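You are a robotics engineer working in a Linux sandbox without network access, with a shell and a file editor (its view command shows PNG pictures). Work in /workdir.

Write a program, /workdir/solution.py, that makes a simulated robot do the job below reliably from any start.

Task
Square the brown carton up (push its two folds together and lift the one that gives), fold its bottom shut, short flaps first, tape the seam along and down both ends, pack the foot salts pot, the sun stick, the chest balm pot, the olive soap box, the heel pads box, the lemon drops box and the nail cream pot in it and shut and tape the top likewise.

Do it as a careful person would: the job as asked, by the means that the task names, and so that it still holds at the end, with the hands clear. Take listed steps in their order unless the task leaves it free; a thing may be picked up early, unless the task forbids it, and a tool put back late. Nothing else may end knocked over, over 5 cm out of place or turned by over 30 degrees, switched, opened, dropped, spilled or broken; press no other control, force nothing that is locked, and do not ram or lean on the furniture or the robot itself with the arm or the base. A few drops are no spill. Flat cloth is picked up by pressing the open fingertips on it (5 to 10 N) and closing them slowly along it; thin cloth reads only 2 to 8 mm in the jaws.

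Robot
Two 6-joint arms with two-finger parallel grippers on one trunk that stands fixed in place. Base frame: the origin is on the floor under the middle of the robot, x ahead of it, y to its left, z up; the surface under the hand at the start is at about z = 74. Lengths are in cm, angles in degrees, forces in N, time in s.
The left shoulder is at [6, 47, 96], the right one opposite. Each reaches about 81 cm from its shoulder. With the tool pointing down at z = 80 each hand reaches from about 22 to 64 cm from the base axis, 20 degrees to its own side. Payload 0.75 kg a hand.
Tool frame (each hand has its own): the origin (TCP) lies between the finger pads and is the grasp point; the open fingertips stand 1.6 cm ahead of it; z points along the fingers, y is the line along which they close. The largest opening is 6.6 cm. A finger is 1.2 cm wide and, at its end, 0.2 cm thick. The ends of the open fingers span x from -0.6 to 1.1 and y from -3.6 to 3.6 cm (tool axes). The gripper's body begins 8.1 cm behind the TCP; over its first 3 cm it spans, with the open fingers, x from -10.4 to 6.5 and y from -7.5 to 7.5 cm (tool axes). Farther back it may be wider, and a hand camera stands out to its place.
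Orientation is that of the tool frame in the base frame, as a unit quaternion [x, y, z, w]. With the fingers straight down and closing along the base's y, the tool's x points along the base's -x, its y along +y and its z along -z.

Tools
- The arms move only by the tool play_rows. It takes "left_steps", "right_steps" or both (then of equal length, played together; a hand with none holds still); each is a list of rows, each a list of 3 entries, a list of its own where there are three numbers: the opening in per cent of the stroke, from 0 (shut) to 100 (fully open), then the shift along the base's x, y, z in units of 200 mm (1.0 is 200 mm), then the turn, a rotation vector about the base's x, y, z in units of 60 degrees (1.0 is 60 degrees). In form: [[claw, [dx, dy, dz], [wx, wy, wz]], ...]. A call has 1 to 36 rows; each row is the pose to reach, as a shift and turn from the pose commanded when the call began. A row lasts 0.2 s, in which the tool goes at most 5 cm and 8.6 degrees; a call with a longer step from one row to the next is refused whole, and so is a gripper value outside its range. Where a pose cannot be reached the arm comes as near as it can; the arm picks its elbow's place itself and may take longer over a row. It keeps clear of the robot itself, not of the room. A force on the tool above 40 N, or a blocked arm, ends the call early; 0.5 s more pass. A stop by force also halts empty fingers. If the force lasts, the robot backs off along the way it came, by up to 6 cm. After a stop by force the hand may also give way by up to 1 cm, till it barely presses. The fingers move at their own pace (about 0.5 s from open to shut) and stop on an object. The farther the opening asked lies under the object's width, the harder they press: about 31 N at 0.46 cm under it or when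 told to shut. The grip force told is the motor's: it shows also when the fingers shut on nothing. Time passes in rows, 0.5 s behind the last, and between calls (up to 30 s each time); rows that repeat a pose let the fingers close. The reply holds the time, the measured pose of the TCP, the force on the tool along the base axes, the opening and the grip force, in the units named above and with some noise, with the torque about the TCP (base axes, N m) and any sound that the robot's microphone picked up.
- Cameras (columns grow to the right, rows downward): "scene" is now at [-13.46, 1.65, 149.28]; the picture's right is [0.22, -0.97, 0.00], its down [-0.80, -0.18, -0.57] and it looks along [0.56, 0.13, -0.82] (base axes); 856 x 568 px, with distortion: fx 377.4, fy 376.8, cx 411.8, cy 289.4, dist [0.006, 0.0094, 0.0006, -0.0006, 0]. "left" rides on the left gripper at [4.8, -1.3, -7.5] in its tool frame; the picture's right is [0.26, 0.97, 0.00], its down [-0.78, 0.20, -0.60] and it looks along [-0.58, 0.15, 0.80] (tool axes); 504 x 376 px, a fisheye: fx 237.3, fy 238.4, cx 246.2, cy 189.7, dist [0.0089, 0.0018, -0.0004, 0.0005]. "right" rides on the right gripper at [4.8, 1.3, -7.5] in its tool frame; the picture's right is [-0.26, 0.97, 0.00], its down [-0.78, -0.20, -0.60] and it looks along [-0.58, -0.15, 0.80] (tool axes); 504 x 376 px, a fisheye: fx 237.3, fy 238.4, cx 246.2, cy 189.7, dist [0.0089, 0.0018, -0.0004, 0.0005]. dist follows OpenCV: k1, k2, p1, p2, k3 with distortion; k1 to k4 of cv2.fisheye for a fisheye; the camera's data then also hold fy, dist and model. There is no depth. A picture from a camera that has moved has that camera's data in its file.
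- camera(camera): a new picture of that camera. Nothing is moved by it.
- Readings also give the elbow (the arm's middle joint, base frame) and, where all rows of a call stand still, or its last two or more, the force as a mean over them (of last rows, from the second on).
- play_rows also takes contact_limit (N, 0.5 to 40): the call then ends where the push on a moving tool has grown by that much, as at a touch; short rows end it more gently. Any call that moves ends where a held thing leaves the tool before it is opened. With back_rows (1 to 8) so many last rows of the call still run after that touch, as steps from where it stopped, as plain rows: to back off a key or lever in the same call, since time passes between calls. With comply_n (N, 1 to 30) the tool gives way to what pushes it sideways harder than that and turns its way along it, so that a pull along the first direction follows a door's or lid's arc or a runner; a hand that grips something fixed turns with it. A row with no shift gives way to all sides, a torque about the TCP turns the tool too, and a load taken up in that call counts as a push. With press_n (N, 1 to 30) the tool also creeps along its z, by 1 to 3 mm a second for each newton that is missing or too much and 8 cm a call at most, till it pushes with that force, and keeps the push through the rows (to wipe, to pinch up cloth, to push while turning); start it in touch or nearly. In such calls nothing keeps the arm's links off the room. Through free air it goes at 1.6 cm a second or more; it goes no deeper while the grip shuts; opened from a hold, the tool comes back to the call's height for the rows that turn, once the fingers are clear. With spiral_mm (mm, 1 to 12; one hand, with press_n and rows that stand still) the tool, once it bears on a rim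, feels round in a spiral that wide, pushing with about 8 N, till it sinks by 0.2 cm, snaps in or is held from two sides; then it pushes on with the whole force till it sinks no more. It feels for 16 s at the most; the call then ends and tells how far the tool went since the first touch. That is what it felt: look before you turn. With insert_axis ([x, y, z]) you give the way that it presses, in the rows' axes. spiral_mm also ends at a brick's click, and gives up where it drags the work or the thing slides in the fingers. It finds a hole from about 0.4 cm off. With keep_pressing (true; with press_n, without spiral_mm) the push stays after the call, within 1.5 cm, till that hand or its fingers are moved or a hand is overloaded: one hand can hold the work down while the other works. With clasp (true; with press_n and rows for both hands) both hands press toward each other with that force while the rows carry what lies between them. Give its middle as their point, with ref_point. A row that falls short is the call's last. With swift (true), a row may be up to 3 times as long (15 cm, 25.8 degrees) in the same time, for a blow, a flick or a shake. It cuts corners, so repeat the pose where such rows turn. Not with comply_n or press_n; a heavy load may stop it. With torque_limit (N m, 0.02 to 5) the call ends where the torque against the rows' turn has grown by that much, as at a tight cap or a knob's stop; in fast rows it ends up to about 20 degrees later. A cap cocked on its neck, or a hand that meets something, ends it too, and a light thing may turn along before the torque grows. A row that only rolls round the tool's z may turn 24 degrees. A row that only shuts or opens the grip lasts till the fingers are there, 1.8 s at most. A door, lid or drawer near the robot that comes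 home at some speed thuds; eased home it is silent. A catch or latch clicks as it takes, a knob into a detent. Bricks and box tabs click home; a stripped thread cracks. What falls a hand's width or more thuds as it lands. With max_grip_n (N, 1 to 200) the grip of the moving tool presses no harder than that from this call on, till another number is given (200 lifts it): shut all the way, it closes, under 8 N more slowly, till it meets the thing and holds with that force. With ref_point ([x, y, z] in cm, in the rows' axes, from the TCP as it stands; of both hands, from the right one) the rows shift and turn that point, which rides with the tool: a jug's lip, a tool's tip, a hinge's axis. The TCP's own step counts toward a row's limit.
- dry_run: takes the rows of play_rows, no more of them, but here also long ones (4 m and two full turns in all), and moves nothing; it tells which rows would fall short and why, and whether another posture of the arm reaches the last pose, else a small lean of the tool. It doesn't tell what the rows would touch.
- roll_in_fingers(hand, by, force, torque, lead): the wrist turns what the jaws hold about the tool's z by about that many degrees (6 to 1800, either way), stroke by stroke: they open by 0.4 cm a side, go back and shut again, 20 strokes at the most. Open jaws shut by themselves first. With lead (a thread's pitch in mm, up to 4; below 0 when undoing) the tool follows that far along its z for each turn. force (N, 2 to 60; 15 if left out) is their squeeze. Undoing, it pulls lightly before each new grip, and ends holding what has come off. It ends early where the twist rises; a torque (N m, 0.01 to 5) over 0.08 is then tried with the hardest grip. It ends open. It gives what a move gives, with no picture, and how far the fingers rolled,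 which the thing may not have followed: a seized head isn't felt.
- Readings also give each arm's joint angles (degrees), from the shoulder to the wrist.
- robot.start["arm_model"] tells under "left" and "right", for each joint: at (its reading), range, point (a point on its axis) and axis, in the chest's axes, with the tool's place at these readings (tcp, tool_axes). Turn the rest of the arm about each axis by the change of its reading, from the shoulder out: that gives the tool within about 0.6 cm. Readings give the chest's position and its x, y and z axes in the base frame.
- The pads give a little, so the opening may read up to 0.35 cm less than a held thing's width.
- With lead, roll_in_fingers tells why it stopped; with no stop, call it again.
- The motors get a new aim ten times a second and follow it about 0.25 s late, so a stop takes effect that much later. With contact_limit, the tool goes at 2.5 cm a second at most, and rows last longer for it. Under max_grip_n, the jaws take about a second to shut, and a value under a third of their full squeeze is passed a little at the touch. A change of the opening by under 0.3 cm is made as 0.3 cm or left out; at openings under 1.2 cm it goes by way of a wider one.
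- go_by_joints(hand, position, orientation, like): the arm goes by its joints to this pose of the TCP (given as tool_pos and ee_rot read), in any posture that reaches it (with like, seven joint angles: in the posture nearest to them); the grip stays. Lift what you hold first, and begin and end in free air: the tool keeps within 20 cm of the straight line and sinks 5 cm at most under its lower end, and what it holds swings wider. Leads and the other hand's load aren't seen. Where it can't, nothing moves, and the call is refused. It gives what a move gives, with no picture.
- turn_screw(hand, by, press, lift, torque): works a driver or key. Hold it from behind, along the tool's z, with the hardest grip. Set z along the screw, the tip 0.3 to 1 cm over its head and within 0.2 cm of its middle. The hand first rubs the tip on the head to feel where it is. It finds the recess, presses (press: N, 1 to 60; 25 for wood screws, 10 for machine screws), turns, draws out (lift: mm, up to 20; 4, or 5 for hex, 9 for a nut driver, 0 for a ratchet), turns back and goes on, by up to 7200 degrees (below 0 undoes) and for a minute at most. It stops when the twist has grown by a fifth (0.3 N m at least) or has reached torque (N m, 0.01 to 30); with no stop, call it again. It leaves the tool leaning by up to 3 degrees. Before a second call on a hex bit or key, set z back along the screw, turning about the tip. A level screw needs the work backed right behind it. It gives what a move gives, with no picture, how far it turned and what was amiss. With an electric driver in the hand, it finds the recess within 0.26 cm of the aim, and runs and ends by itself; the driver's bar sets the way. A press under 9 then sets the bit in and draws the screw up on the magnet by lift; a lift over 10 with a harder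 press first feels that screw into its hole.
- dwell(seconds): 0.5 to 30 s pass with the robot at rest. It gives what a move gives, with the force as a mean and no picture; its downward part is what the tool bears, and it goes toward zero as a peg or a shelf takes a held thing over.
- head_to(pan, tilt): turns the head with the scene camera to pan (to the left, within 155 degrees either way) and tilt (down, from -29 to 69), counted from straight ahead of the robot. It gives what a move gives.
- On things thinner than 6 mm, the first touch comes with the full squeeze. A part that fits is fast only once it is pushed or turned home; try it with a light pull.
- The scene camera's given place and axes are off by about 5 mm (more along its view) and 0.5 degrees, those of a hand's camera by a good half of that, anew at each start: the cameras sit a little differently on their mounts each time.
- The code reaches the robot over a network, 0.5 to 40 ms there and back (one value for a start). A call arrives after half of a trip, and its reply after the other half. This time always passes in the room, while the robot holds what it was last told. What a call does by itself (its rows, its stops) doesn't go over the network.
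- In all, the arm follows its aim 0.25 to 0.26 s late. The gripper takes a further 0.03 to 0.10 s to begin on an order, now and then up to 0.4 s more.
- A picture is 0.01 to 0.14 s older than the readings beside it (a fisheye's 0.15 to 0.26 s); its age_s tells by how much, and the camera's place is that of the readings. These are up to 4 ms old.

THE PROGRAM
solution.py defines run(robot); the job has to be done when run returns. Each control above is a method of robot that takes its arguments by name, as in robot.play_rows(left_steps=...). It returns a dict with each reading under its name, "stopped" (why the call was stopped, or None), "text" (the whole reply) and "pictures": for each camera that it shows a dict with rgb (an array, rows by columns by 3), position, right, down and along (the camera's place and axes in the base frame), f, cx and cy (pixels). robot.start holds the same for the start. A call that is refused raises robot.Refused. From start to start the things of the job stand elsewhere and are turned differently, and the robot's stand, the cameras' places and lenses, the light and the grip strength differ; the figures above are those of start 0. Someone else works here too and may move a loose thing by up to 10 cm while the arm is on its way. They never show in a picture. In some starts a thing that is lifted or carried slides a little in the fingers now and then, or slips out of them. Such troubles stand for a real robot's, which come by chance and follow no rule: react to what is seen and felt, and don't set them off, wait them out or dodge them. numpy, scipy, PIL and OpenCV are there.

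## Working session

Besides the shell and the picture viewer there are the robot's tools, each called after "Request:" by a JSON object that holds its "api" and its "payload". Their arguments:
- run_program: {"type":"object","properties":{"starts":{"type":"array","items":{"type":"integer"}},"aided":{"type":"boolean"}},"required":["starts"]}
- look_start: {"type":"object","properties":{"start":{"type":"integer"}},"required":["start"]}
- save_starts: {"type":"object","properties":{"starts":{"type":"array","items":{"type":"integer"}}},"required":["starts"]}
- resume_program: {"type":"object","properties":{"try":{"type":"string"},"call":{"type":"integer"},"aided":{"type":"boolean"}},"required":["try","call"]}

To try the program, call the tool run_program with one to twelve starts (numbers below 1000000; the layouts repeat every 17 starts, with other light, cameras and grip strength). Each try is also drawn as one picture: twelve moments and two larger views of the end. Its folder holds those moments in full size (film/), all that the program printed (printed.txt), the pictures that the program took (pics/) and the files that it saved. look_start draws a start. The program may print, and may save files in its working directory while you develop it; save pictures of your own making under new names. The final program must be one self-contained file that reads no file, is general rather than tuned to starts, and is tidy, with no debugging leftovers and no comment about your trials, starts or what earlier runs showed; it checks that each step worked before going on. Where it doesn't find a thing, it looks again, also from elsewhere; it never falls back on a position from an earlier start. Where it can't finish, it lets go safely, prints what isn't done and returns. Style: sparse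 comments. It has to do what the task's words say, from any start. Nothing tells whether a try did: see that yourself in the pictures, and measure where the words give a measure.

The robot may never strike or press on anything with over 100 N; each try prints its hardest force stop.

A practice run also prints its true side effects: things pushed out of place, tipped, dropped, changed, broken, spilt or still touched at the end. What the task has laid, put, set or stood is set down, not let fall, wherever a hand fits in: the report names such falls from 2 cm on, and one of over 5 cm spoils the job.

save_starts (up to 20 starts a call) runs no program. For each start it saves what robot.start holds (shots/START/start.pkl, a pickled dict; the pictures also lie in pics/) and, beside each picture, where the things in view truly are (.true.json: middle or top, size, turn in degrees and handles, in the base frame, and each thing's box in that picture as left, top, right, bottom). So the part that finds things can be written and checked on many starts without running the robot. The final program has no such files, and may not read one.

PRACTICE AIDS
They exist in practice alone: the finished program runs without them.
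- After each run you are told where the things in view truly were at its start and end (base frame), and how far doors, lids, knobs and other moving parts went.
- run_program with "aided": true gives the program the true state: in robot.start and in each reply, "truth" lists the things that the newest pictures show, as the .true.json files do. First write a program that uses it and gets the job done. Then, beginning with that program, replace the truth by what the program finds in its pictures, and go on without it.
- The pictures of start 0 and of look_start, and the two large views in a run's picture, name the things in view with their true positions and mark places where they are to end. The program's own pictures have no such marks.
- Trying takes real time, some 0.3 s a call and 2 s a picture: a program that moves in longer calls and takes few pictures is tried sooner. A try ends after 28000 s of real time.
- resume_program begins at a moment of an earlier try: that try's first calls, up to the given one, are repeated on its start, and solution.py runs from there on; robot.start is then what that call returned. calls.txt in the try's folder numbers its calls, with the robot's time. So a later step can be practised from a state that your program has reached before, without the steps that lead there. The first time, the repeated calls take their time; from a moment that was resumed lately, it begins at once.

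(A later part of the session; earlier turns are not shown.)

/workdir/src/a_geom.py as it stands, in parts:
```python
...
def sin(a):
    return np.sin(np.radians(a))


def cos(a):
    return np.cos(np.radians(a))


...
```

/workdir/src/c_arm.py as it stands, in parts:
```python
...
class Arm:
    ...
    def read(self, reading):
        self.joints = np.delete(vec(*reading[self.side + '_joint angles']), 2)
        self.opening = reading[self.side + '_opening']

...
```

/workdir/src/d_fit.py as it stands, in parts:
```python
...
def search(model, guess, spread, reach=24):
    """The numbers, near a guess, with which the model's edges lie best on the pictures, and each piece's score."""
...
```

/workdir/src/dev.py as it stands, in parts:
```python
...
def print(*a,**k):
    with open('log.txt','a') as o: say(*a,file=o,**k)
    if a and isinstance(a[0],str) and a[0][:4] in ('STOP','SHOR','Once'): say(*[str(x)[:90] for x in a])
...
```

```bash
cd /workdir && cat > c67.py <<'EOF'
import re,sys,glob,numpy as np
for f in sorted(sum((glob.glob(f'runs/{r}_start*/log.txt') for r in sys.argv[1:]),[])):
    L=open(f).read().split('\n'); out=f[5:].split('/')[0].replace('_start','.')
    def tr(l):
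        m=re.search(r'C\[(.*?)\] y(\S+)',l)
        if not m: return None
        c=np.array(eval(m[1])[:2]); y=np.radians(float(m[2])+90); s=1 if eval(m[1])[2]>85 else -1
        return np.r_[c+s*7.5*np.array([np.cos(y),np.sin(y)]),np.degrees(y)]
    num=lambda l:np.array(eval(re.search(r'\(.*?\)',l)[0]))[:3]
    for i,l in enumerate(L):
        if l.startswith('refit'):
            s=[x for x in L[:i] if ' seen ' in x][-1]; t=tr(L[i-1]); s0=[x for x in L[:i] if ' seen ' in x][-2]
            if t is None or tr(s0) is None: continue
            b=num(s0)-tr(s0)
            out+=' | '+' '.join('(%.1f,%.1f,%.0f)'%tuple(num(x)-t-b) for x in (s,l))
    print(out.replace('-0.0','0').replace('0.','.'))
EOF
python c67.py 109 112 113
```

```text
109.0 | (1.4,.8,-7) (0,.1,1) | (-.2,.2,-0) (0,-.1,-1)
109.13 | (1.5,.8,-8) (-.7,-.6,-6) | (.1,.2,-0) (.3,-.1,0)
109.16 | (.4,.5,-2) (-.2,.5,0) | (0,.2,1) (.3,-.1,0)
109.7 | (.6,.6,-3) (0,.1,1) | (-.1,.1,0) (0,.0,-0)
109.8 | (1.5,1.3,-8) (-.2,.5,1) | (-.1,.3,-0) (.1,.0,-1)
109.9
112.16 | (-.2,.6,1) (-.1,.4,1)
113.11 | (.5,.6,-3) (-.5,.5,1) | (.1,.2,0) (.1,.1,0) | (-.1,.1,0) (.1,.0,0)
113.18 | (-.5,.6,1) (-.2,.4,1) | (-.1,.3,-1) (.1,.1,0)
113.19 | (-.6,.4,0) (-.9,.4,-0) | (-.3,.0,0) (-.3,-.2,1)
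113.20 | (-.1,.7,-1) (-2.4,-1.5,-2) | (-.1,.2,0) (.1,.0,0)
113.21 | (-.2,.6,-0) (.0,.4,-0) | (0,.0,1) (.3,-.2,1)
113.9 | (-.5,.6,-0) (-.4,.5,-0) | (-.1,.1,1) (0,-.1,1)
```

```bash
cd /workdir && wc src/* && cat src/i_fold.py
```

```text
    92    229   1858 src/a_geom.py
   175   1033   7448 src/b_space.py
   327   1860  14597 src/c_arm.py
    87    661   4656 src/d_fit.py
   126    698   7635 src/dev.py
   161   1164   8029 src/e_calib.py
   224   1858  13844 src/f_items.py
   156   1239   8840 src/f_shell.py
   161    793   7644 src/g_bench.py
   224   1351  11714 src/h_goods.py
   380   2613  20694 src/i_fold.py
   223   1254  10836 src/j_tape.py
   100    639   5072 src/k_turn.py
    52    260   2495 src/l_pack.py
    46    178   1854 src/m_job.py
  2534  15830 127216 total


# ---------------------------------------------------------------- squaring and folding

FOLD_A, FOLD_B = 18.5, -3.45
RISE = ((8, 22, 10), (15, 17, 7), (25, 14, 4), (40, 10, 0), (55, 8, 0), (70, 7, 0), (85, 5, -5))
WORK = {'bottom up': vec(35, -12.5, 44), 'upright': vec(41.3, -12, 43)}
ACROSS, HOLDING = ((-3.3, 5.2, 5.5), (-3.3, 5.2, 3.2)), (-2.8, 5, 1.1)
DOWN_ALREADY = 74
CONVINCING = {'lying': 30, 'bottom up': 22, 'upright': 22}
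WATCH = {'left': Pose(vec(34, 21, 109), rz(-80) @ ry(-10) @ DOWN, STROKE), 'right': Pose(vec(40, -37, 109), rz(90) @ ry(-10) @ DOWN, STROKE)}


def flipped(way):
    return [pose._replace(R=pose.R @ rz(180)) for pose in way]


def pinch_way(pose, grip=4.5, back=8):
    pose = pose._replace(grip=grip)
    return [shifted(pose, -back * pose.R[:, 2]), pose]


def on_flap(flap, bend, lean=0, along=0, radius=5.2, grip=0, tilt=None):
    """Pinches a flap that is bent inward so far. Lean turns the hand in the flap's plane, tilt is its own bend."""
    F = rz(90 * (flap - LEFT))
    hinge = vec(along, (WIDE, LONG)[flap % 2], HINGES[flap] - HINGES[LEFT])
    return tip_at(F @ (hinge + rx(bend) @ (0, 0, radius)), F @ rx(bend if tilt is None else tilt) @ ry(lean) @ DOWN, grip)


def overbend(rest, goal):
    """How far a flap has to be bent, so that it springs back to a goal."""
    return rest + (goal - rest + 7.6) / .53


def twisting(flap, rest, goal, lean, tilt):
    """Pinches a flap with the hand tilted so much more, and bends it inward."""
    def pinch(bend, tilt=None):
        return on_flap(flap, bend, lean, -.6 * sin(lean), tilt=tilt)

    peak = overbend(rest, goal)
    way = pinch_way(pinch(rest, rest + tilt), STROKE, 7) + [pinch(rest + tilt / 2, rest + tilt)]
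    way += [pinch(bend) for bend in (*np.linspace(rest + max(tilt, 25), peak, 3), (goal + peak) / 2)]
    return way + pinch_way(pinch(goal + 6), 4, 9)[::-1]


def straddling(k, inward, up, roll=0, grip=STROKE, press=0, pitch=32):
    """One finger's tip over the short flap at end k, the other outside the near long flap."""
    span = -X * cos(roll) + vec(0, -k * sin(pitch), cos(pitch)) * sin(roll)
    R = frame((0, -k * cos(pitch), -sin(pitch)), -k * span)
    return tip_at(vec(-4, k * (LONG - inward), up) + span * (grip / 2 + .1), R, grip, (-press * Z, TIP * Z))


def latching_way(k, rest):
    """One finger folds the short flap and bears on the carton; the other rolls the long flap over it; both let go.

    A short flap that is down already lies under the long one, so the finger comes to it from the end."""
    def touch(bend, off=.6):
        return 5.6 * sin(bend) - off * cos(bend), 5.6 * cos(bend) + off * sin(bend), 0

    if rest > DOWN_ALREADY:
        fold = [(-6, 10, 45), *np.linspace((-4, 3.5, 45), (0, 1, 45), 5), *np.linspace((1, 1, 45), (3.4, .6, 45), 4)]
    else:
        fold = [(-4, 10, 0), (-3, touch(rest, 2)[1], 0), *(touch(bend) for bend in np.linspace(rest, 105, 8))]
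    roll = [(4.3 - 1.8 * t, -1.6 + 1.2 * t, 90 * t, min(STROKE, 9 - 4.8 * t), 12) for t in np.linspace(fold[0][2] / 90, 1, 7)]
    leave = [(2.5, -.4, 85, STROKE, 4), (0, .8, 85), (-4, 3.5, 80), (-6, 10, 60)]
    return [straddling(k, *step) for step in fold + roll + leave]


def poking(k, slant, out, radius, off):
    """Shut fingers from end k at the far (k = 1) or near long flap, when that is bent out so far; off counts inward."""
    pitch, heading = slant
    along = (np.interp(out, (-30, -5, 60), (2.5, -1.2, 0)) + .6 * max(0, radius - 7)) * (off > 0)
    point = (k * (WIDE + radius * sin(out) - off * cos(out)), k * along, .4 + radius * cos(out) + off * sin(out))
    return tip_at(point, rz(heading) @ frame((0, -k * cos(pitch), -sin(pitch)), k * X), 0)


def bending_out(rest, goal):
    """Steps for poking that leave a flap, which rests so far out, at a goal."""
    to = max(overbend(rest, goal), 2 * goal + 8)
    leave = [(.8 * to - 4, 5.5, .5), (goal + 8, 5.5, 1), (goal - 10, 6, 3), (goal - 20, 12, 3)]
    return [(rest, 10, 2.8), (rest, 5.5, 2.6), *((out, 5.5, .3) for out in np.linspace(rest, to, 11)), *leave]


def bending_in(rest, goal):
    leave = [(goal - 15, 5.8, -1.2), (goal + 6, 6, -2), (goal + 6, 9, -2), (goal + 6, 11, -2)]
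    return [(rest - 12, 12.5, -3), (rest, 7.2, -2.8), *((out, 5.8, -1.2) for out in np.linspace(rest, goal - 34, 11)), *leave]


def over_flaps(x, y, z, press=0, inward=0):
    """Shut fingers that lie slantwise across the long flaps."""
    d = -vec(sin(50), cos(50), 0)
    return tip_at((x, y, z), frame(d * cos(19) - Z * sin(19), np.cross(d, Z)), 0, (-press * Z - inward * X, TIP * Z))


def sweeping(rest):
    """Steps for over_flaps that crease the far long flap, close to where the right hand bears, and pass over its edge."""
    def touch(bend, off=.2, push=0):
        return WIDE - 5.8 * sin(bend) + off * cos(bend), -4, .9 + 5.8 * cos(bend) + off * sin(bend), push * sin(bend), push * cos(bend)

    arc = [touch(rest, 3), touch(rest), *(touch(bend, push=7.5) for bend in np.linspace(rest + 6, 84, 7))]
    return [(arc[0][0] + 3, 2, 12), *arc, arc[-1], (2.3, -4, 3.5), (2.5, -4, 6.5), (-.5, 0, 6.6), (-2.3, 4, 6.4)]


class Folder(Porter):
    def note_carton(self, carton):
        self.carton = carton
        self.body.things['carton'] = carton.block()

    def watch(self, *arms):
        """Draws these hands back to where they overlook the carton; returns their views and the head's."""
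        for arm in arms:
            self.body.travel(arm, WATCH[arm.side])
        return [self.look()] + [self.look(arm) for arm in arms]

    def see_carton(self, *arms):
        """Finds the carton near where it should be; looks again, and farther round, if it doesn't show well."""
        for within in (1, 2):
            views = self.watch(*arms or (self.left, self.right))
            carton, score = self.carton.found(views, within)  #D self.score = score
            if score > CONVINCING[carton.stance] * len(views) and carton.skew < 76:
                self.note_carton(carton)
                return views
        raise Failed('the carton is not to be made out')

    def both(self, way, **how):
        """Moves both hands; the way is a function of the arm."""
        return self.body.go(**{arm.side: way(arm) for arm in (self.left, self.right)}, **how)

    def follow(self, ways, part, **how):
        return self.body.go(**{side: way[part] for side, way in ways.items()}, **how)

    def roomiest(self, arm, ways, enough=1.2, touched=('carton',), spare=lambda way: np.inf):
        """The first of these ways that leaves the arm enough room, else the one that leaves most."""
        blocks, best, most = self.body.obstacles(*touched), None, 0
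        for way in ways:
            room_left = min(enough, spare(way))
            if room_left > most:
                room_left = min(room_left, self.leeway(arm, way, blocks, most))
            if room_left > most:
                best, most = way, room_left
        if best is None:
            raise Failed(f'the {arm.side} arm has no room at the {next(iter(touched))}')
        return best

    def beside(self, flap, way):
        """The room between a hand that works on this flap and the other flaps."""
        others = [block for i, block in enumerate(self.carton.blocks()[:4]) if i != flap]
        return min(gap(hand_balls(pose, pose.grip), others) for pose in filled(way))

    def approach(self, **ways):
        """Brings the hands to where their ways begin, from above if there is no plain route."""
        body = self.body
        for side, way in ways.items():
            try:
                body.travel(body.arms[side], way[0], way[1:])
            except Failed:
                body.travel(body.arms[side], shifted(way[0], 9 * Z), way)
                body.move(body.arms[side], way[0])
        body.settle(*(body.arms[side] for side in ways))

    def open_out(self, fork, strength, rest=0):
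        """Pushes the two folds together and swings the one that gives up and over, from the angle where it rests."""
        body, F = self.body, rz(self.flat[2])

        def tips(k, y, z, inward=0, up=0):
            grip = .25 if k > 0 else fork
            point = F @ (0, y + k * .4 * (grip + .4), z + .3 * (grip + .4)) + (*self.flat[:2], BOARD)
            return tip_at(point, F @ rx(-36 * k) @ DOWN, grip, (F @ (0, -k * inward * strength, up), TIP * Z))

        def swing(angle, inward=0, up=0):
            pose = tips(-1, FOLD_B - 15 * cos(angle), 15 * sin(angle), inward, up)
            return shifted(pose, 2.2 * pose.R[:, 2]) if rest else pose

        def off(pose, k, out, up=0):
            return shifted(pose, F @ (0, k * out, up))

        def at_fold(k, inward=0, down=9):
            return tips(1, FOLD_A, 0, inward, -down) if k > 0 else swing(rest, inward, 0 if rest else -down)

        rise = [step for step in RISE if step[0] > rest]
        over = [swing(angle, 0, -down) for angle, down in ((95, 20), (105, 17), (115, 14), (124, 12), (131, 11))]
        back = [swing(angle, 0, -7) for angle in (120, 110, 100)] + [swing(96)._replace(grip=fork + 1.85)]
        self.approach(left=[off(at_fold(1, 0, 0), 1, 2, 4), at_fold(1)],
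                      right=[off(at_fold(-1, 0, 0), -1, 5 if rest else 2, 4), *(swing(*step) for step in rise), *over])
        if not rest and math.dist(find_flat(self.look(), self.flat)[:2], self.flat[:2]) > 1:
            return
        risen = self.both(lambda arm: off(at_fold(arm.sign), arm.sign, 1.8), speed=1.2) and \
            self.both(lambda arm: [at_fold(arm.sign, push) for push in (3, rise[0][1])], speed=.4) and \
            body.go(left=[at_fold(1, push) for _, push, _ in rise], right=[swing(*step) for step in rise], speed=.7)
        if not (risen and body.go(left=tips(1, FOLD_A + 1, 0), right=over[0], speed=1)):
            self.both(lambda arm: [off(arm.pose, arm.sign, *step) for step in ((1.5, 0), (5, 1), (11, 6))], speed=1)
            return
        body.move(self.left, [tips(1, FOLD_A + 8, 4), tips(1, FOLD_A + 14, 22)])  #D self.dev('away')
        body.move(self.right, over[1:], speed=.5, hold=2)  #D self.dev('over')
        body.move(self.right, back, speed=1, hold=2)  #D self.dev('back')
        body.move(self.right, [off(back[-1], -1, *step) for step in ((2.5, 1), (4, 3.5), (10, 8))], speed=1)

    def see_tube(self):
        """Sees how far the carton has opened out, if at all."""
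        def tube(skew, slid):
            return Carton('lying', *self.flat[:2] + rz(self.flat[2])[:2, 1] * (6 + slid - WIDE * sin(skew)), self.flat[2], skew)

        self.note_carton(tube(4, 0))
        views, self.carton = self.watch(self.left, self.right), None
        for skew, slid in itertools.product((4, 35, 65), (0, 9, -9)):
            carton, score = tube(skew, slid).found(views)  #D print('tube', skew, slid, fm(carton.numbers), f'{score:.0f}', tcart(self.body.robot.T))
            if score > CONVINCING['lying'] * len(views) and carton.skew < 76:
                self.note_carton(carton)
                return

    def square_up(self):
        for fork, strength in ((1.15, 1), (1.15, .8), (1.4, .9), (.9, 1), (1.6, 1.1)):
            if self.carton is None:
                self.park(self.left, self.right)
                self.note_flat(find_flat(self.look(), self.flat))
                self.open_out(fork, strength)
            elif self.carton.skew > 20:
                place, yaw, skew = self.carton.place, self.carton.yaw, self.carton.skew
                self.flat = vec(*place - rz(yaw)[:2, 1] * (7.5 - WIDE * sin(skew)), yaw)
                self.open_out(2.6, 1, 90 - skew)
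            else:
                return
            self.see_tube()
        if self.carton is None or self.carton.skew > 20:
            raise Failed('the carton does not open out')

    def carry(self, arm, flap, holds, goal):
        """Takes the carton by a flap, in the best of these ways, and stands it at a goal."""
        start, ways = self.carton, []
        corners = (start.panels.reshape(-1, 3) - start.centre) @ start.R
        for hold, dip in holds:
            way = pinch_way(start.at(hold._replace(R=ry(dip) @ hold.R)))
            for t, clear in [(t, 2.5) for t in np.linspace(0, 1, 11)] + [(1, 1), (1, -.2)]:
                R = rz(start.yaw + (goal.yaw - start.yaw) * t) @ ry(-90 * (1 - t) * (start.stance == 'lying'))
                centre = vec(*start.place + (goal.place - start.place) * t, BOARD + clear - (corners @ R.T)[:, 2].min())
                way.append(Pose(centre + R @ (hold.p + HINGES[LEFT] * Z), R @ ry(dip * max(0, 1 - 3 * t)) @ hold.R, 0))
            ways.append(way)
        way = self.roomiest(arm, ways, spare=lambda way: self.beside(flap, way[:2]))
        self.approach(**{arm.side: way})
        self.body.move(arm, way[1], speed=1.5, options=FIRM)
        self.body.grip(arm, 0)  #D self.dev('pinch')
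        held = .1 < arm.opening < .9
        if held:
            self.body.move(arm, way[2:-1], speed=1.6, spin=6)  #D self.dev('carried')
            self.body.move(arm, way[-1], speed=.5, hold=1)
            self.note_carton(goal)
        self.body.grip(arm, 4)
        self.body.move(arm, pinch_way(arm.aim, 4, 9)[0], speed=2)
        return held

    def stand_up(self):
        skew = self.carton.skew
        holds = [on_flap(FAR, 0, lean, along + WIDE * sin(skew), 3.3) for lean, along in ((-30, 0), (-15, -2.5), (-45, 0), (-30, 2.5))]
        holds = [(hold, dip) for dip in (0, 8, 15, 22) for hold in holds + flipped(holds)]
        held = self.carton.stance != 'lying' or self.carry(self.left, FAR, holds, Carton('bottom up', *WORK['bottom up'], skew))
        self.see_carton()
        if not held:
            raise Failed('the hand missed the flap')

    def twist(self, flap, goal):
        """Pinches a flap and bends it inward: a push would tip the carton, or fold the tube flat. Says whether it gave."""
        body, carton = self.body, self.carton
        arm = self.left if flap == FAR else self.right
        ways = [twisting(flap, carton.flaps[flap], goal, lean, tilt) for tilt in (10, 20, 30) for lean in (0, -14, 14, -25, 25)]
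        ways = [[carton.at(pose) for pose in each] for way in ways for each in (way, flipped(way))]
        way = self.roomiest(arm, ways, spare=lambda way: self.beside(flap, way) + .5)
        self.approach(**{arm.side: way})
        body.move(arm, way[1], speed=2, options=FIRM)
        body.move(arm, way[2], hold=3)  #D self.dev('pinch')
        gave = body.move(arm, way[3], speed=1, spin=4) and arm.opening < .9  #D self.dev('begun')
        if gave:
            body.move(arm, way[4:6], speed=1, spin=4, hold=2)  #D self.dev('twist')
            body.move(arm, way[6:8], speed=1, spin=5, hold=2)
            self.note_carton(carton.with_flaps(np.where(np.arange(4) == flap, goal, carton.flaps)))
        body.move(arm, way[8:] if gave else way[1::-1], speed=2)
        self.see_carton()
        return gave

    def poke(self, bending, goals):
        """Bends both long flaps at once, so that the pushes cancel; the goals count outward."""
        carton, ways = self.carton, {}
        for arm, flap, goal in zip((self.left, self.right), (FAR, NEAR), goals):
            options = [[carton.at(poking(arm.sign, slant, *step)) for step in bending(-carton.flaps[flap], goal)]
                       for slant in ((55, -30), (45, -40), (50, -15), (60, 0), (40, -20))]
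            ways[arm.side] = self.roomiest(arm, options + [flipped(way) for way in options])
        if min(gap_between(hand_balls(a, 0), hand_balls(b, 0)) for a, b in zip(*ways.values())) < .8:
            raise Failed('the hands would meet between the long flaps')
        self.approach(**ways)
        self.follow(ways, slice(1, 2), speed=1.5)  #D self.dev('in')
        self.follow(ways, slice(2, -4), speed=.9, hold=2)  #D self.dev('bent')
        self.follow(ways, slice(-4, None), speed=1.5)
        self.note_carton(carton.with_flaps((-goals[0], carton.flaps[LEFT], -goals[1], carton.flaps[RIGHT])))
        self.see_carton()

    def set_long_flaps(self, goal, least, most):
        """Bends the long flaps to a goal, counted outward, unless they are between these angles."""
        for _ in range(6):
            out = -self.carton.flaps[[FAR, NEAR]]
            if out.min() < least:
                self.poke(bending_out, np.maximum(out, goal))
            elif out.max() <= most:
                return
            elif out.min() > goal + 20:
                self.poke(bending_in, (goal, goal))
            else:
                self.twist((FAR, NEAR)[out.argmax()], -goal)
        raise Failed('the long flaps do not stay where they are bent')

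    def borne(self, *arms):
        """Whether these hands, which press down, have met something at the height that was meant."""
        return all(abs(arm.pose.p[2] - arm.aim.p[2] - .4) < 1.4 for arm in arms)

    def hold_down(self, *steps, speed=1.2):
        return self.body.move(self.left, [self.carton.at(over_flaps(*step)) for step in steps], speed=speed)

    def press_shut(self):
        """Lowers the fingers that lie across the long flaps. Where an edge catches on them, they ease off and slide."""
        for slide in (None, -1.2, .8):
            if slide:
                self.hold_down((HOLDING[0] + slide, HOLDING[1], 4.2), (HOLDING[0] + slide, HOLDING[1], 1.6))
            lowered = self.hold_down(HOLDING, speed=1) and self.hold_down((*HOLDING, 8))  #D self.dev('lowered')
            if lowered and self.borne(self.left) and self.hold_down((*HOLDING, 20)):
                self.note_carton(self.carton.with_flaps((90,) * 4))  #D self.dev('down')
                return True
        return False

    def latching_ways(self):
        ways = {}
        for arm, flap in ((self.left, LEFT), (self.right, RIGHT)):
            way = [self.carton.at(pose) for pose in latching_way(arm.sign, self.carton.flaps[flap])]
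            ways[arm.side] = self.roomiest(arm, (way, flipped(way)))
        return ways

    def fold_flaps(self):
        """Folds the short flaps and the near long one; the right hand keeps them so till the left has brought the far one."""
        body, carton, ways = self.body, self.carton, self.latching_ways()
        self.approach(**ways)
        if not (self.follow(ways, slice(1, 11), speed=1, hold=1) and self.borne(self.left, self.right)):
            self.follow(ways, slice(9, None, -1), speed=1.2)
            return False
        #D self.dev('arc')
        self.follow(ways, slice(11, 17), speed=1, spin=6, hold=1)  #D self.dev('roll')
        body.move(self.left, ways['left'][17:], speed=1.2)  #D self.dev('left out')
        self.note_carton(carton.with_flaps((carton.flaps[FAR], 88, 66, 95)))
        self.see_carton(self.left)
        latched = self.carton.flaps[NEAR] > 35
        if latched:
            sweep = sweeping(self.carton.flaps[FAR])
            self.approach(left=[self.carton.at(over_flaps(*step)) for step in sweep])
            self.hold_down(*sweep[1:-4])  #D self.dev('creased')
            self.hold_down(*sweep[-4:])  #D self.dev('swept')
            self.note_carton(self.carton.with_flaps((52, 88, 62, 95)).fitted([self.look(), self.look(self.left)], (2, 2, 6, 2, 6, 0, 6, 0))[0])  #D print('refit', fm(self.carton.numbers))
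            latched = self.hold_down(*ACROSS)  #D self.dev('across')
        body.move(self.right, ways['right'][17:], speed=1.2)  #D self.dev('right out')
        return latched and self.press_shut()

    def lift_off(self):
        """Draws the left hand away, if it lies on the long flaps."""
        x, y, z = (self.left.tip - self.carton.top) @ self.carton.R
        if math.hypot(x, y, z) < 9:
            self.hold_down((x, y, z + .5), (x + 1.5, y, max(z, 1) + 3), (14, 4, 12))

    def reopened(self):
        """Lets go of flaps that are not fast, and sees how they have sprung back."""
        self.lift_off()
        self.note_carton(self.carton.with_flaps((20, 45, 20, 45)))
        self.see_carton()

    def make_ready_to_fold(self):
        """Gets the long flaps out of the short ones' way, and braces the open tube by creasing those."""
        self.put_in_place(3)
        if self.carton.flaps[[LEFT, RIGHT]].min() > DOWN_ALREADY and self.carton.flaps[[FAR, NEAR]].max() > 12:
            return
        self.set_long_flaps(4, -1.7 if self.carton.flaps[[LEFT, RIGHT]].min() < 12 else -15, 14)
        for flap in (LEFT, RIGHT) * 3 * (self.carton.stance == 'bottom up'):
            if self.carton.flaps[flap] < 12 and not self.twist(flap, 22):
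                self.set_long_flaps(7, 3, 14)
        if self.carton.stance == 'bottom up' and self.carton.flaps[[LEFT, RIGHT]].min() < 12:
            raise Failed('the short flaps do not bend')
        self.put_in_place()
```

```bash
cd /workdir && cat src/m_job.py && cat mk3.py && cat ed.py
```

```text
# ---------------------------------------------------------------- the job

class Job(Packer):
    def stages(self):
        return [('finding the bench', self.get_ready), ('clearing the goods out of the way', self.clear_bench),
                ('squaring the carton up', self.square_up), ('standing it up', self.stand_up),
                ('folding and taping its bottom', self.seal), ('turning it over', self.turn_over),
                ('packing the goods', self.pack_all), ('folding and taping its top', self.seal),
                ('drawing the hands back', lambda: self.park(self.left, self.right))]

    def withdraw(self):
        """After a mishap the hands let go and draw back."""
        if self.right.load:
            self.put_gun_back()
        for arm in (self.left, self.right):
            with contextlib.suppress(Failed):
                self.let_go(arm)
                self.park(arm)

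    def do(self, stage):
        """Does a stage, and after a mishap goes on with it from what is then seen. Returns the trouble that is left."""
        for tries_left in (3, 2, 1, 0):
            try:
                stage()
                return None
            except Failed as trouble:
                with contextlib.suppress(Failed):
                    self.withdraw()
                    if self.carton and tries_left:
                        self.see_carton()
                if not tries_left or self.right.load:
                    return trouble
                print(f'Once more: {trouble}.')


def run(robot):
    job = Job(robot)
    stages = job.stages()
    for i, (_, stage) in enumerate(stages):
        trouble = job.do(stage)
        if trouble:
            print(f'Stopped, because {trouble}. Not done: {"; ".join(name for name, _ in stages[i:])}.')
            return
    print('The carton is packed, shut and taped.')
# the final solution.py: src/[a-y]_*.py without the fragments marked #D
import glob,re
src=''.join(open(f).read() for f in sorted(glob.glob('src/[a-y]_*.py')))
src=re.sub(r'(?m)^ *#D .*\n','',src); src=re.sub(r'  #D .*','',src); src=re.sub(r'\n{4,}','\n\n\n',src)
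open('solution.py','w').write(src); compile(src,'s','exec')
def sub(f,a,b):
    f='src/'+f+'.py' if '.' not in f else f
    s=open(f).read(); assert s.count(a)==1,(f,s.count(a),a); open(f,'w').write(s.replace(a,b))
def cut(f,a,b,new):
    """replaces from a up to (not including) b; b=None: to the end"""
    f='src/'+f+'.py' if '.' not in f else f
    s=open(f).read(); assert s.count(a)==1,(f,s.count(a),a); i=s.index(a); k=len(s) if b is None else s.index(b,i+1); open(f,'w').write(s[:i]+new+s[k:])
```

```bash
cd /workdir && cat src/j_tape.py && cat hd.py
```

```text
# ---------------------------------------------------------------- the tape gun

ROLLER, HANDLE, NOSE, BALANCE = vec(13.75, -5, 77.8), vec(-4.3, -1.85, 77.8), vec(15.5, -5, BOARD), vec(3.2, -1, 77.6)
DROOP, GUN_WEIGHT = 40, 4.2
GUN_BALLS = vec(*((3.75 + 3 * cos(a), .95 + 3 * sin(a), 77.8, 2.9) for a in range(0, 360, 45)), (13.75, -5, 77.8, 2.6),
                (11, -1, 77.8, 2.8), *((x, -1.85, 77.8, 2) for x in (-14, -11, -8)))
HANGING_EDGES = joined(ring(3.75, .95, 80.2, 5.3, 14, STEP), ring(3.75, .95, 80.2, 3.6, 12, EITHER), ring(14, -5, 80.3, 1.4, 6, STEP), edges([
    ((-15, -2.8, 76.4), (-3, -2.8, 76.4), STEP, 6), ((-15, -1, 79.1), (-9, -1, 79.1), STEP, 3), ((-15.4, -1, 76.6), (-15.4, -1, 79), STEP, 1)]))

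# The roller's place along the seam and its height, the gun's lean, and the push along and down. Under 45 degrees the blade cuts.
BESIDE = (-18, 1, 8)
TO_THE_WALL = ((-14.5, -4.2, 15), (-12.5, -4.2, 15, 4), (-11.8, -4.2, 15, 9), (-11.8, -3, 15, 9))
UP_THE_WALL = ((-11.8, 0, 15, 9), (-12.5, 1, 15, 3))
ONTO_THE_TOP = ((-12.3, 3, 15), (-9.5, 3.2, 25), (-9.5, 1.8, 30, 0, 8), (-8.5, 1.8, 30, 3, 8), (-3, 1.8, 30, 3, 8))
ALONG_THE_TOP = ((7, 1.7, 36, 3, 8), (12.6, 1.5, 48, 3, 8))
ROUND_THE_EDGE = ((13.5, 2.6, 54), (15, 1.5, 66), (14.6, -1.6, 68))
DOWN_THE_WALL = ((13.5, -1.1, 68), (12.2, -.9, 68, -9), (12.2, -2.4, 68, -9, 3))
CUT, TAIL = ((12.2, 0, 68, -9), (12.2, 0, 38, -8), (14, 0, 38)), 2.2
AWAY = ((18, -2, 35), (17, 7, 25))


def gun_hold(droop):
    """The tool's pose as seen from the roller, when the gun droops so far in the jaws."""
    return Pose(HANDLE - ROLLER, ry(-droop) @ rz(180) @ DOWN, 0)


def raising_way(gun, roll, aside):
    """Lifts the handle while the nose rests: first the gun swivels in the jaws, then the hand tips along."""
    handle, way = rz(gun[2]) @ HANDLE + (*gun[:2], 0), []
    for t in np.linspace(0, 1, 6):
        G = rz(gun[2] - 25 * t) @ ry(DROOP * t / .6)
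        way.append(Pose(vec(*handle[:2] + (0, aside * t), BOARD + G[2] @ (HANDLE - NOSE)),
                        G @ rx(roll * (1 - t)) @ gun_hold(min(DROOP * t / .6, DROOP)).R, 0))
    return way + [shifted(way[-1], vec(0, aside / 3.5, 5))]


def find_hold(view, tool, hold):
    """How the gun hangs in the jaws, if it is near this hold."""
    def changed(x):
        R = turn((0, x[3], x[4]))
        return hold._replace(p=hold.p - x[:3], R=R @ hold.R)

    def model(x):
        held = changed(x)
        points = (HANGING_EDGES.points - ROLLER - held.p) @ held.R @ tool.R.T + tool.p
        return [sketch(view, HANGING_EDGES._replace(points=points))]

    x, score = best_search(model, [(.8, 0, 0, droop, 0) for droop in (0, -8, 8)], (1, .2, .5, 4, 1.5), 12)
    return changed(x) if score.sum() > 7 else None


class Taper(Folder):
    def rolling(self, y, z, lean, along=0, down=0):
        lean = min(lean, self.steepest)
        G, hold = rx(-lean) @ rz(180) @ ry(90), self.gun_hold
        push = (vec(0, along, -down), -hold.p @ hold.R) if along or down else None
        return self.carton.at(Pose(vec(max(0, lean - 38) / 75, y, z) + G @ hold.p, G @ hold.R, 0, push))

    def roller(self):
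        """Where the roller is on the carton."""
        tool, hold = self.right.pose, self.gun_hold
        return (tool.p - tool.R @ hold.R.T @ hold.p - self.carton.top) @ self.carton.R

    def with_gun(self, way, **how):
        """Moves the hand that holds the tape gun. Should that slip out, it looks where it fell."""
        body, arm = self.body, self.right
        done = body.move(arm, way, **how)
        if not done:
            body.grip(arm, 0)
        if arm.opening < 1.5:
            self.let_go(arm)
            body.travel(arm, WATCH['right'])
            self.note_gun(find_gun([body.look(), body.look(arm)], self.gun, (0, -15, 15, -35, 35)))
            raise Failed('the tape gun slipped')
        if not done:
            raise Failed('the tape gun was stopped')

    def roll(self, steps, speed=.8):
        """Returns the sounds that it made."""
        self.body.sounds = []
        self.with_gun([self.rolling(*step) for step in steps], speed=speed, spin=5, hold=1)
        heard = list(self.body.sounds)  #D gunlog(self, steps[-1])
        return heard

    def plan_strip(self):
        """Settles how far the gun leans at the left wall, where the arm's reach ends."""
        for self.steepest in (68, 64, 60, 56):
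            way = [self.rolling(*step) for step in (BESIDE, *TO_THE_WALL, *ONTO_THE_TOP, *ALONG_THE_TOP, *ROUND_THE_EDGE, *DOWN_THE_WALL, *AWAY)]
            if self.leeway(self.right, way, self.body.obstacles('carton', *GUN_PARTS), 0) > 1:
                return
        raise Failed('the seam is out of reach')

    def gun_way(self):
        hold, blocks = gun_hold(DROOP), self.body.obstacles(*GUN_PARTS)[2:]
        hanging = carried(GUN_BALLS, Pose(-HANDLE @ hold.R, hold.R.T))
        ways = [raising_way(self.gun, -roll, aside) + [self.rolling(*BESIDE)] for aside in (7, 5, 3) for roll in range(11)]
        return self.roomiest(self.right, [pinch_way(way[0], STROKE, 9) + way for way in ways], .8, GUN_PARTS,
                             lambda way: min(gap(carried(hanging, pose), blocks) for pose in filled(way[4:])) - .4)

    def grasp_gun(self):
        body, arm = self.body, self.right
        for _ in range(4):
            self.approach(right=self.gun_way())
            was = self.gun
            self.note_gun(find_gun([body.look(), body.look(arm)], was))  #D print('gun', was, self.gun)
            if self.gun_home is None or math.dist(was[:2], self.gun[:2]) > 3:
                self.gun_home = self.gun
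            if math.dist(was[:2], self.gun[:2]) < 1:
                break
        way = self.gun_way()
        if body.move(arm, way[:2], speed=1.2, options=FIRM):
            body.move(arm, way[2])
        if not 1.7 < arm.opening < 2.9:
            body.move(arm, way[1::-1], speed=1.5)
            raise Failed('the hand missed the tape gun')
        return way

    def take_gun(self):
        arm, self.gun_hold = self.right, gun_hold(DROOP)
        for again in (True, True, False):
            try:
                way = self.grasp_gun()
                arm.load = GUN_WEIGHT / 2, np.zeros(3)
                self.with_gun(way[3:6], speed=1.2, options={'max_grip_n': 10}, hold=1)
                self.with_gun(way[5], options=FIRM, hold=2)
                self.with_gun(way[6:8], speed=1.2, spin=5)
                arm.load = GUN_WEIGHT, (BALANCE - HANDLE) @ self.gun_hold.R
                self.with_gun(way[8:], speed=2, spin=6)
                return
            except Failed as trouble:
                if arm.load or not again:
                    raise
                print(f'Once more: {trouble}.')

    def put_gun_back(self):
        body, arm = self.body, self.right
        roller = self.roller()
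        if abs(roller[0]) < 6 and roller[1] > -17:
            side = np.sign(roller[1]) * 2.5 * (roller[2] < 1)
            self.roll([(roller[1] + side, roller[2] + .5, 25), (roller[1] + side, 7, 25), (-18, 7, 10), BESIDE], 2.5)
        self.gun = self.gun_home + ((self.gun_hold.p - gun_hold(DROOP).p)[0], 0, 0)
        self.gun_hold = gun_hold(DROOP)
        way = self.gun_way()
        self.with_gun(way[:7:-1], speed=2.5, spin=6)
        body.settle(arm)
        arm.load = GUN_WEIGHT / 2, np.zeros(3)
        body.move(arm, way[7:1:-1], speed=1.2, spin=5)
        arm.empty()
        body.move(arm, way[1])
        body.move(arm, way[0], speed=2)
        self.note_gun(self.gun_home)

    def lay_strip(self):
        """One strip up the right wall, along the seam and down the left wall; says whether it ran unbroken."""
        body, arm = self.body, self.right
        body.settle(arm)
        hold = find_hold(body.look(), arm.pose, self.gun_hold)
        if hold is None:
            raise Failed('the tape gun is not to be seen in the hand')
        self.gun_hold = hold  #D print('hold', hold.p - gun_hold(DROOP).p, turn_of(hold.R @ gun_hold(DROOP).R.T))
        self.plan_strip()  #D print('steepest', self.steepest)
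        self.roll(TO_THE_WALL[:1], 2)
        body.settle(arm)
        self.roll(TO_THE_WALL[1:])
        heard = [self.roll(UP_THE_WALL), self.roll(ONTO_THE_TOP)]
        if 'rip' not in heard[1]:
            return False
        self.hold_down(HOLDING, (-1, 2.5, 2.8), (5.5, 0, 2.8), (5.5, 0, .9), (5.5, 0, .9, 20))
        heard.append(self.roll(ALONG_THE_TOP))
        self.roll(ROUND_THE_EDGE)
        trailing = np.clip(self.roller()[2] - ROUND_THE_EDGE[-1][1], -1, 1.5)
        heard.append(self.roll([(y, z - trailing, *rest) for y, z, *rest in DOWN_THE_WALL])[:1])
        for down in (5, 7):
            if self.roller()[2] > -TAIL:
                self.roll([(12.2, -2.6 - trailing, 68, -9, down)])
        depth = min(self.roller()[2], -TAIL)
        for more in (0, 8):
            if 'snap' in self.roll([(y, depth, lean - more * (lean < 45), *push) for y, _, lean, *push in CUT]):
                break
        self.roll(AWAY, 2)
        return all('rip' in sounds and 'snap' not in sounds for sounds in heard)

    def tape_seen(self):
        """At which places of the strip there is tape to be seen."""
        views, carton = [self.look()], self.carton
        for arm in (self.left, self.right):
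            outward = arm.sign * carton.R[:, 1]
            views.append(self.peek(arm, carton.top + LONG * outward, distance=12, side=unit(outward + Z)))
        return np.any([carton.taped(view) for view in views], 0)

    def seal(self):
        """Folds the upper end shut and tapes it."""
        for tries_left in range(5, -1, -1):
            if self.carton.shut:
                taped = self.tape_seen()  #D print(self.strips, taped * 1)
                if taped.all() and (any(self.strips) or len(self.strips) > 1):
                    break
                if not taped[2:-2].any():
                    self.reopened()
            if not tries_left:
                raise Failed('the seam does not get taped')
            if self.carton.shut:
                self.approach(left=[self.carton.at(over_flaps(*step)) for step in ((0, 3, 8), HOLDING)])
                self.press_shut()
            else:
                self.make_ready_to_fold()
                if not self.fold_flaps():
                    self.reopened()
                    continue
            views = self.see_carton(self.right)
            if self.carton.gapes(views):
                self.reopened()
                continue
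            self.take_gun()  #D gunlog(self, 'ready')
            self.strips.append(self.lay_strip())
            self.put_gun_back()
            self.lift_off()
            self.see_carton()
        if math.dist(self.gun[:2], self.gun_home[:2]) > 3 or abs(self.gun[2] - self.gun_home[2]) > 15:
            self.take_gun()
            self.put_gun_back()
import re,sys,glob
for f in sorted(sum((glob.glob(f'runs/{r}_start*/log.txt') for r in sys.argv[1:]),[])):
    end='b'; out=''
    for l in open(f):
        if 'its top' in l: end='t'
        w=l.split()
        if len(w)>2 and w[1] in('creased','swept','across','lowered','down') and ' a=' in l and ('creas' in out or w[1]=='creased'):
            if w[1]=='creased':
                out+=f'\n{f[5:].split("/")[0].replace("_start",".")} {end}'
            e=re.search(r'l\((.*?)\)',l)[1]; fl=dict(re.findall(r' ([bf])'+end+r'=(-?\d+)',l))
            out+=f' | {w[1][:5]}({e}) {fl.get("b","?")}/{fl.get("f","?")}' if w[1]!='down' else f' | {fl.get("b","?")}/{fl.get("f","?")}'
            if w[1]=='swept': out=out.replace('| swept','|swept')
    print(out[1:].replace('-0.0','0').replace('0.0','0'))
```

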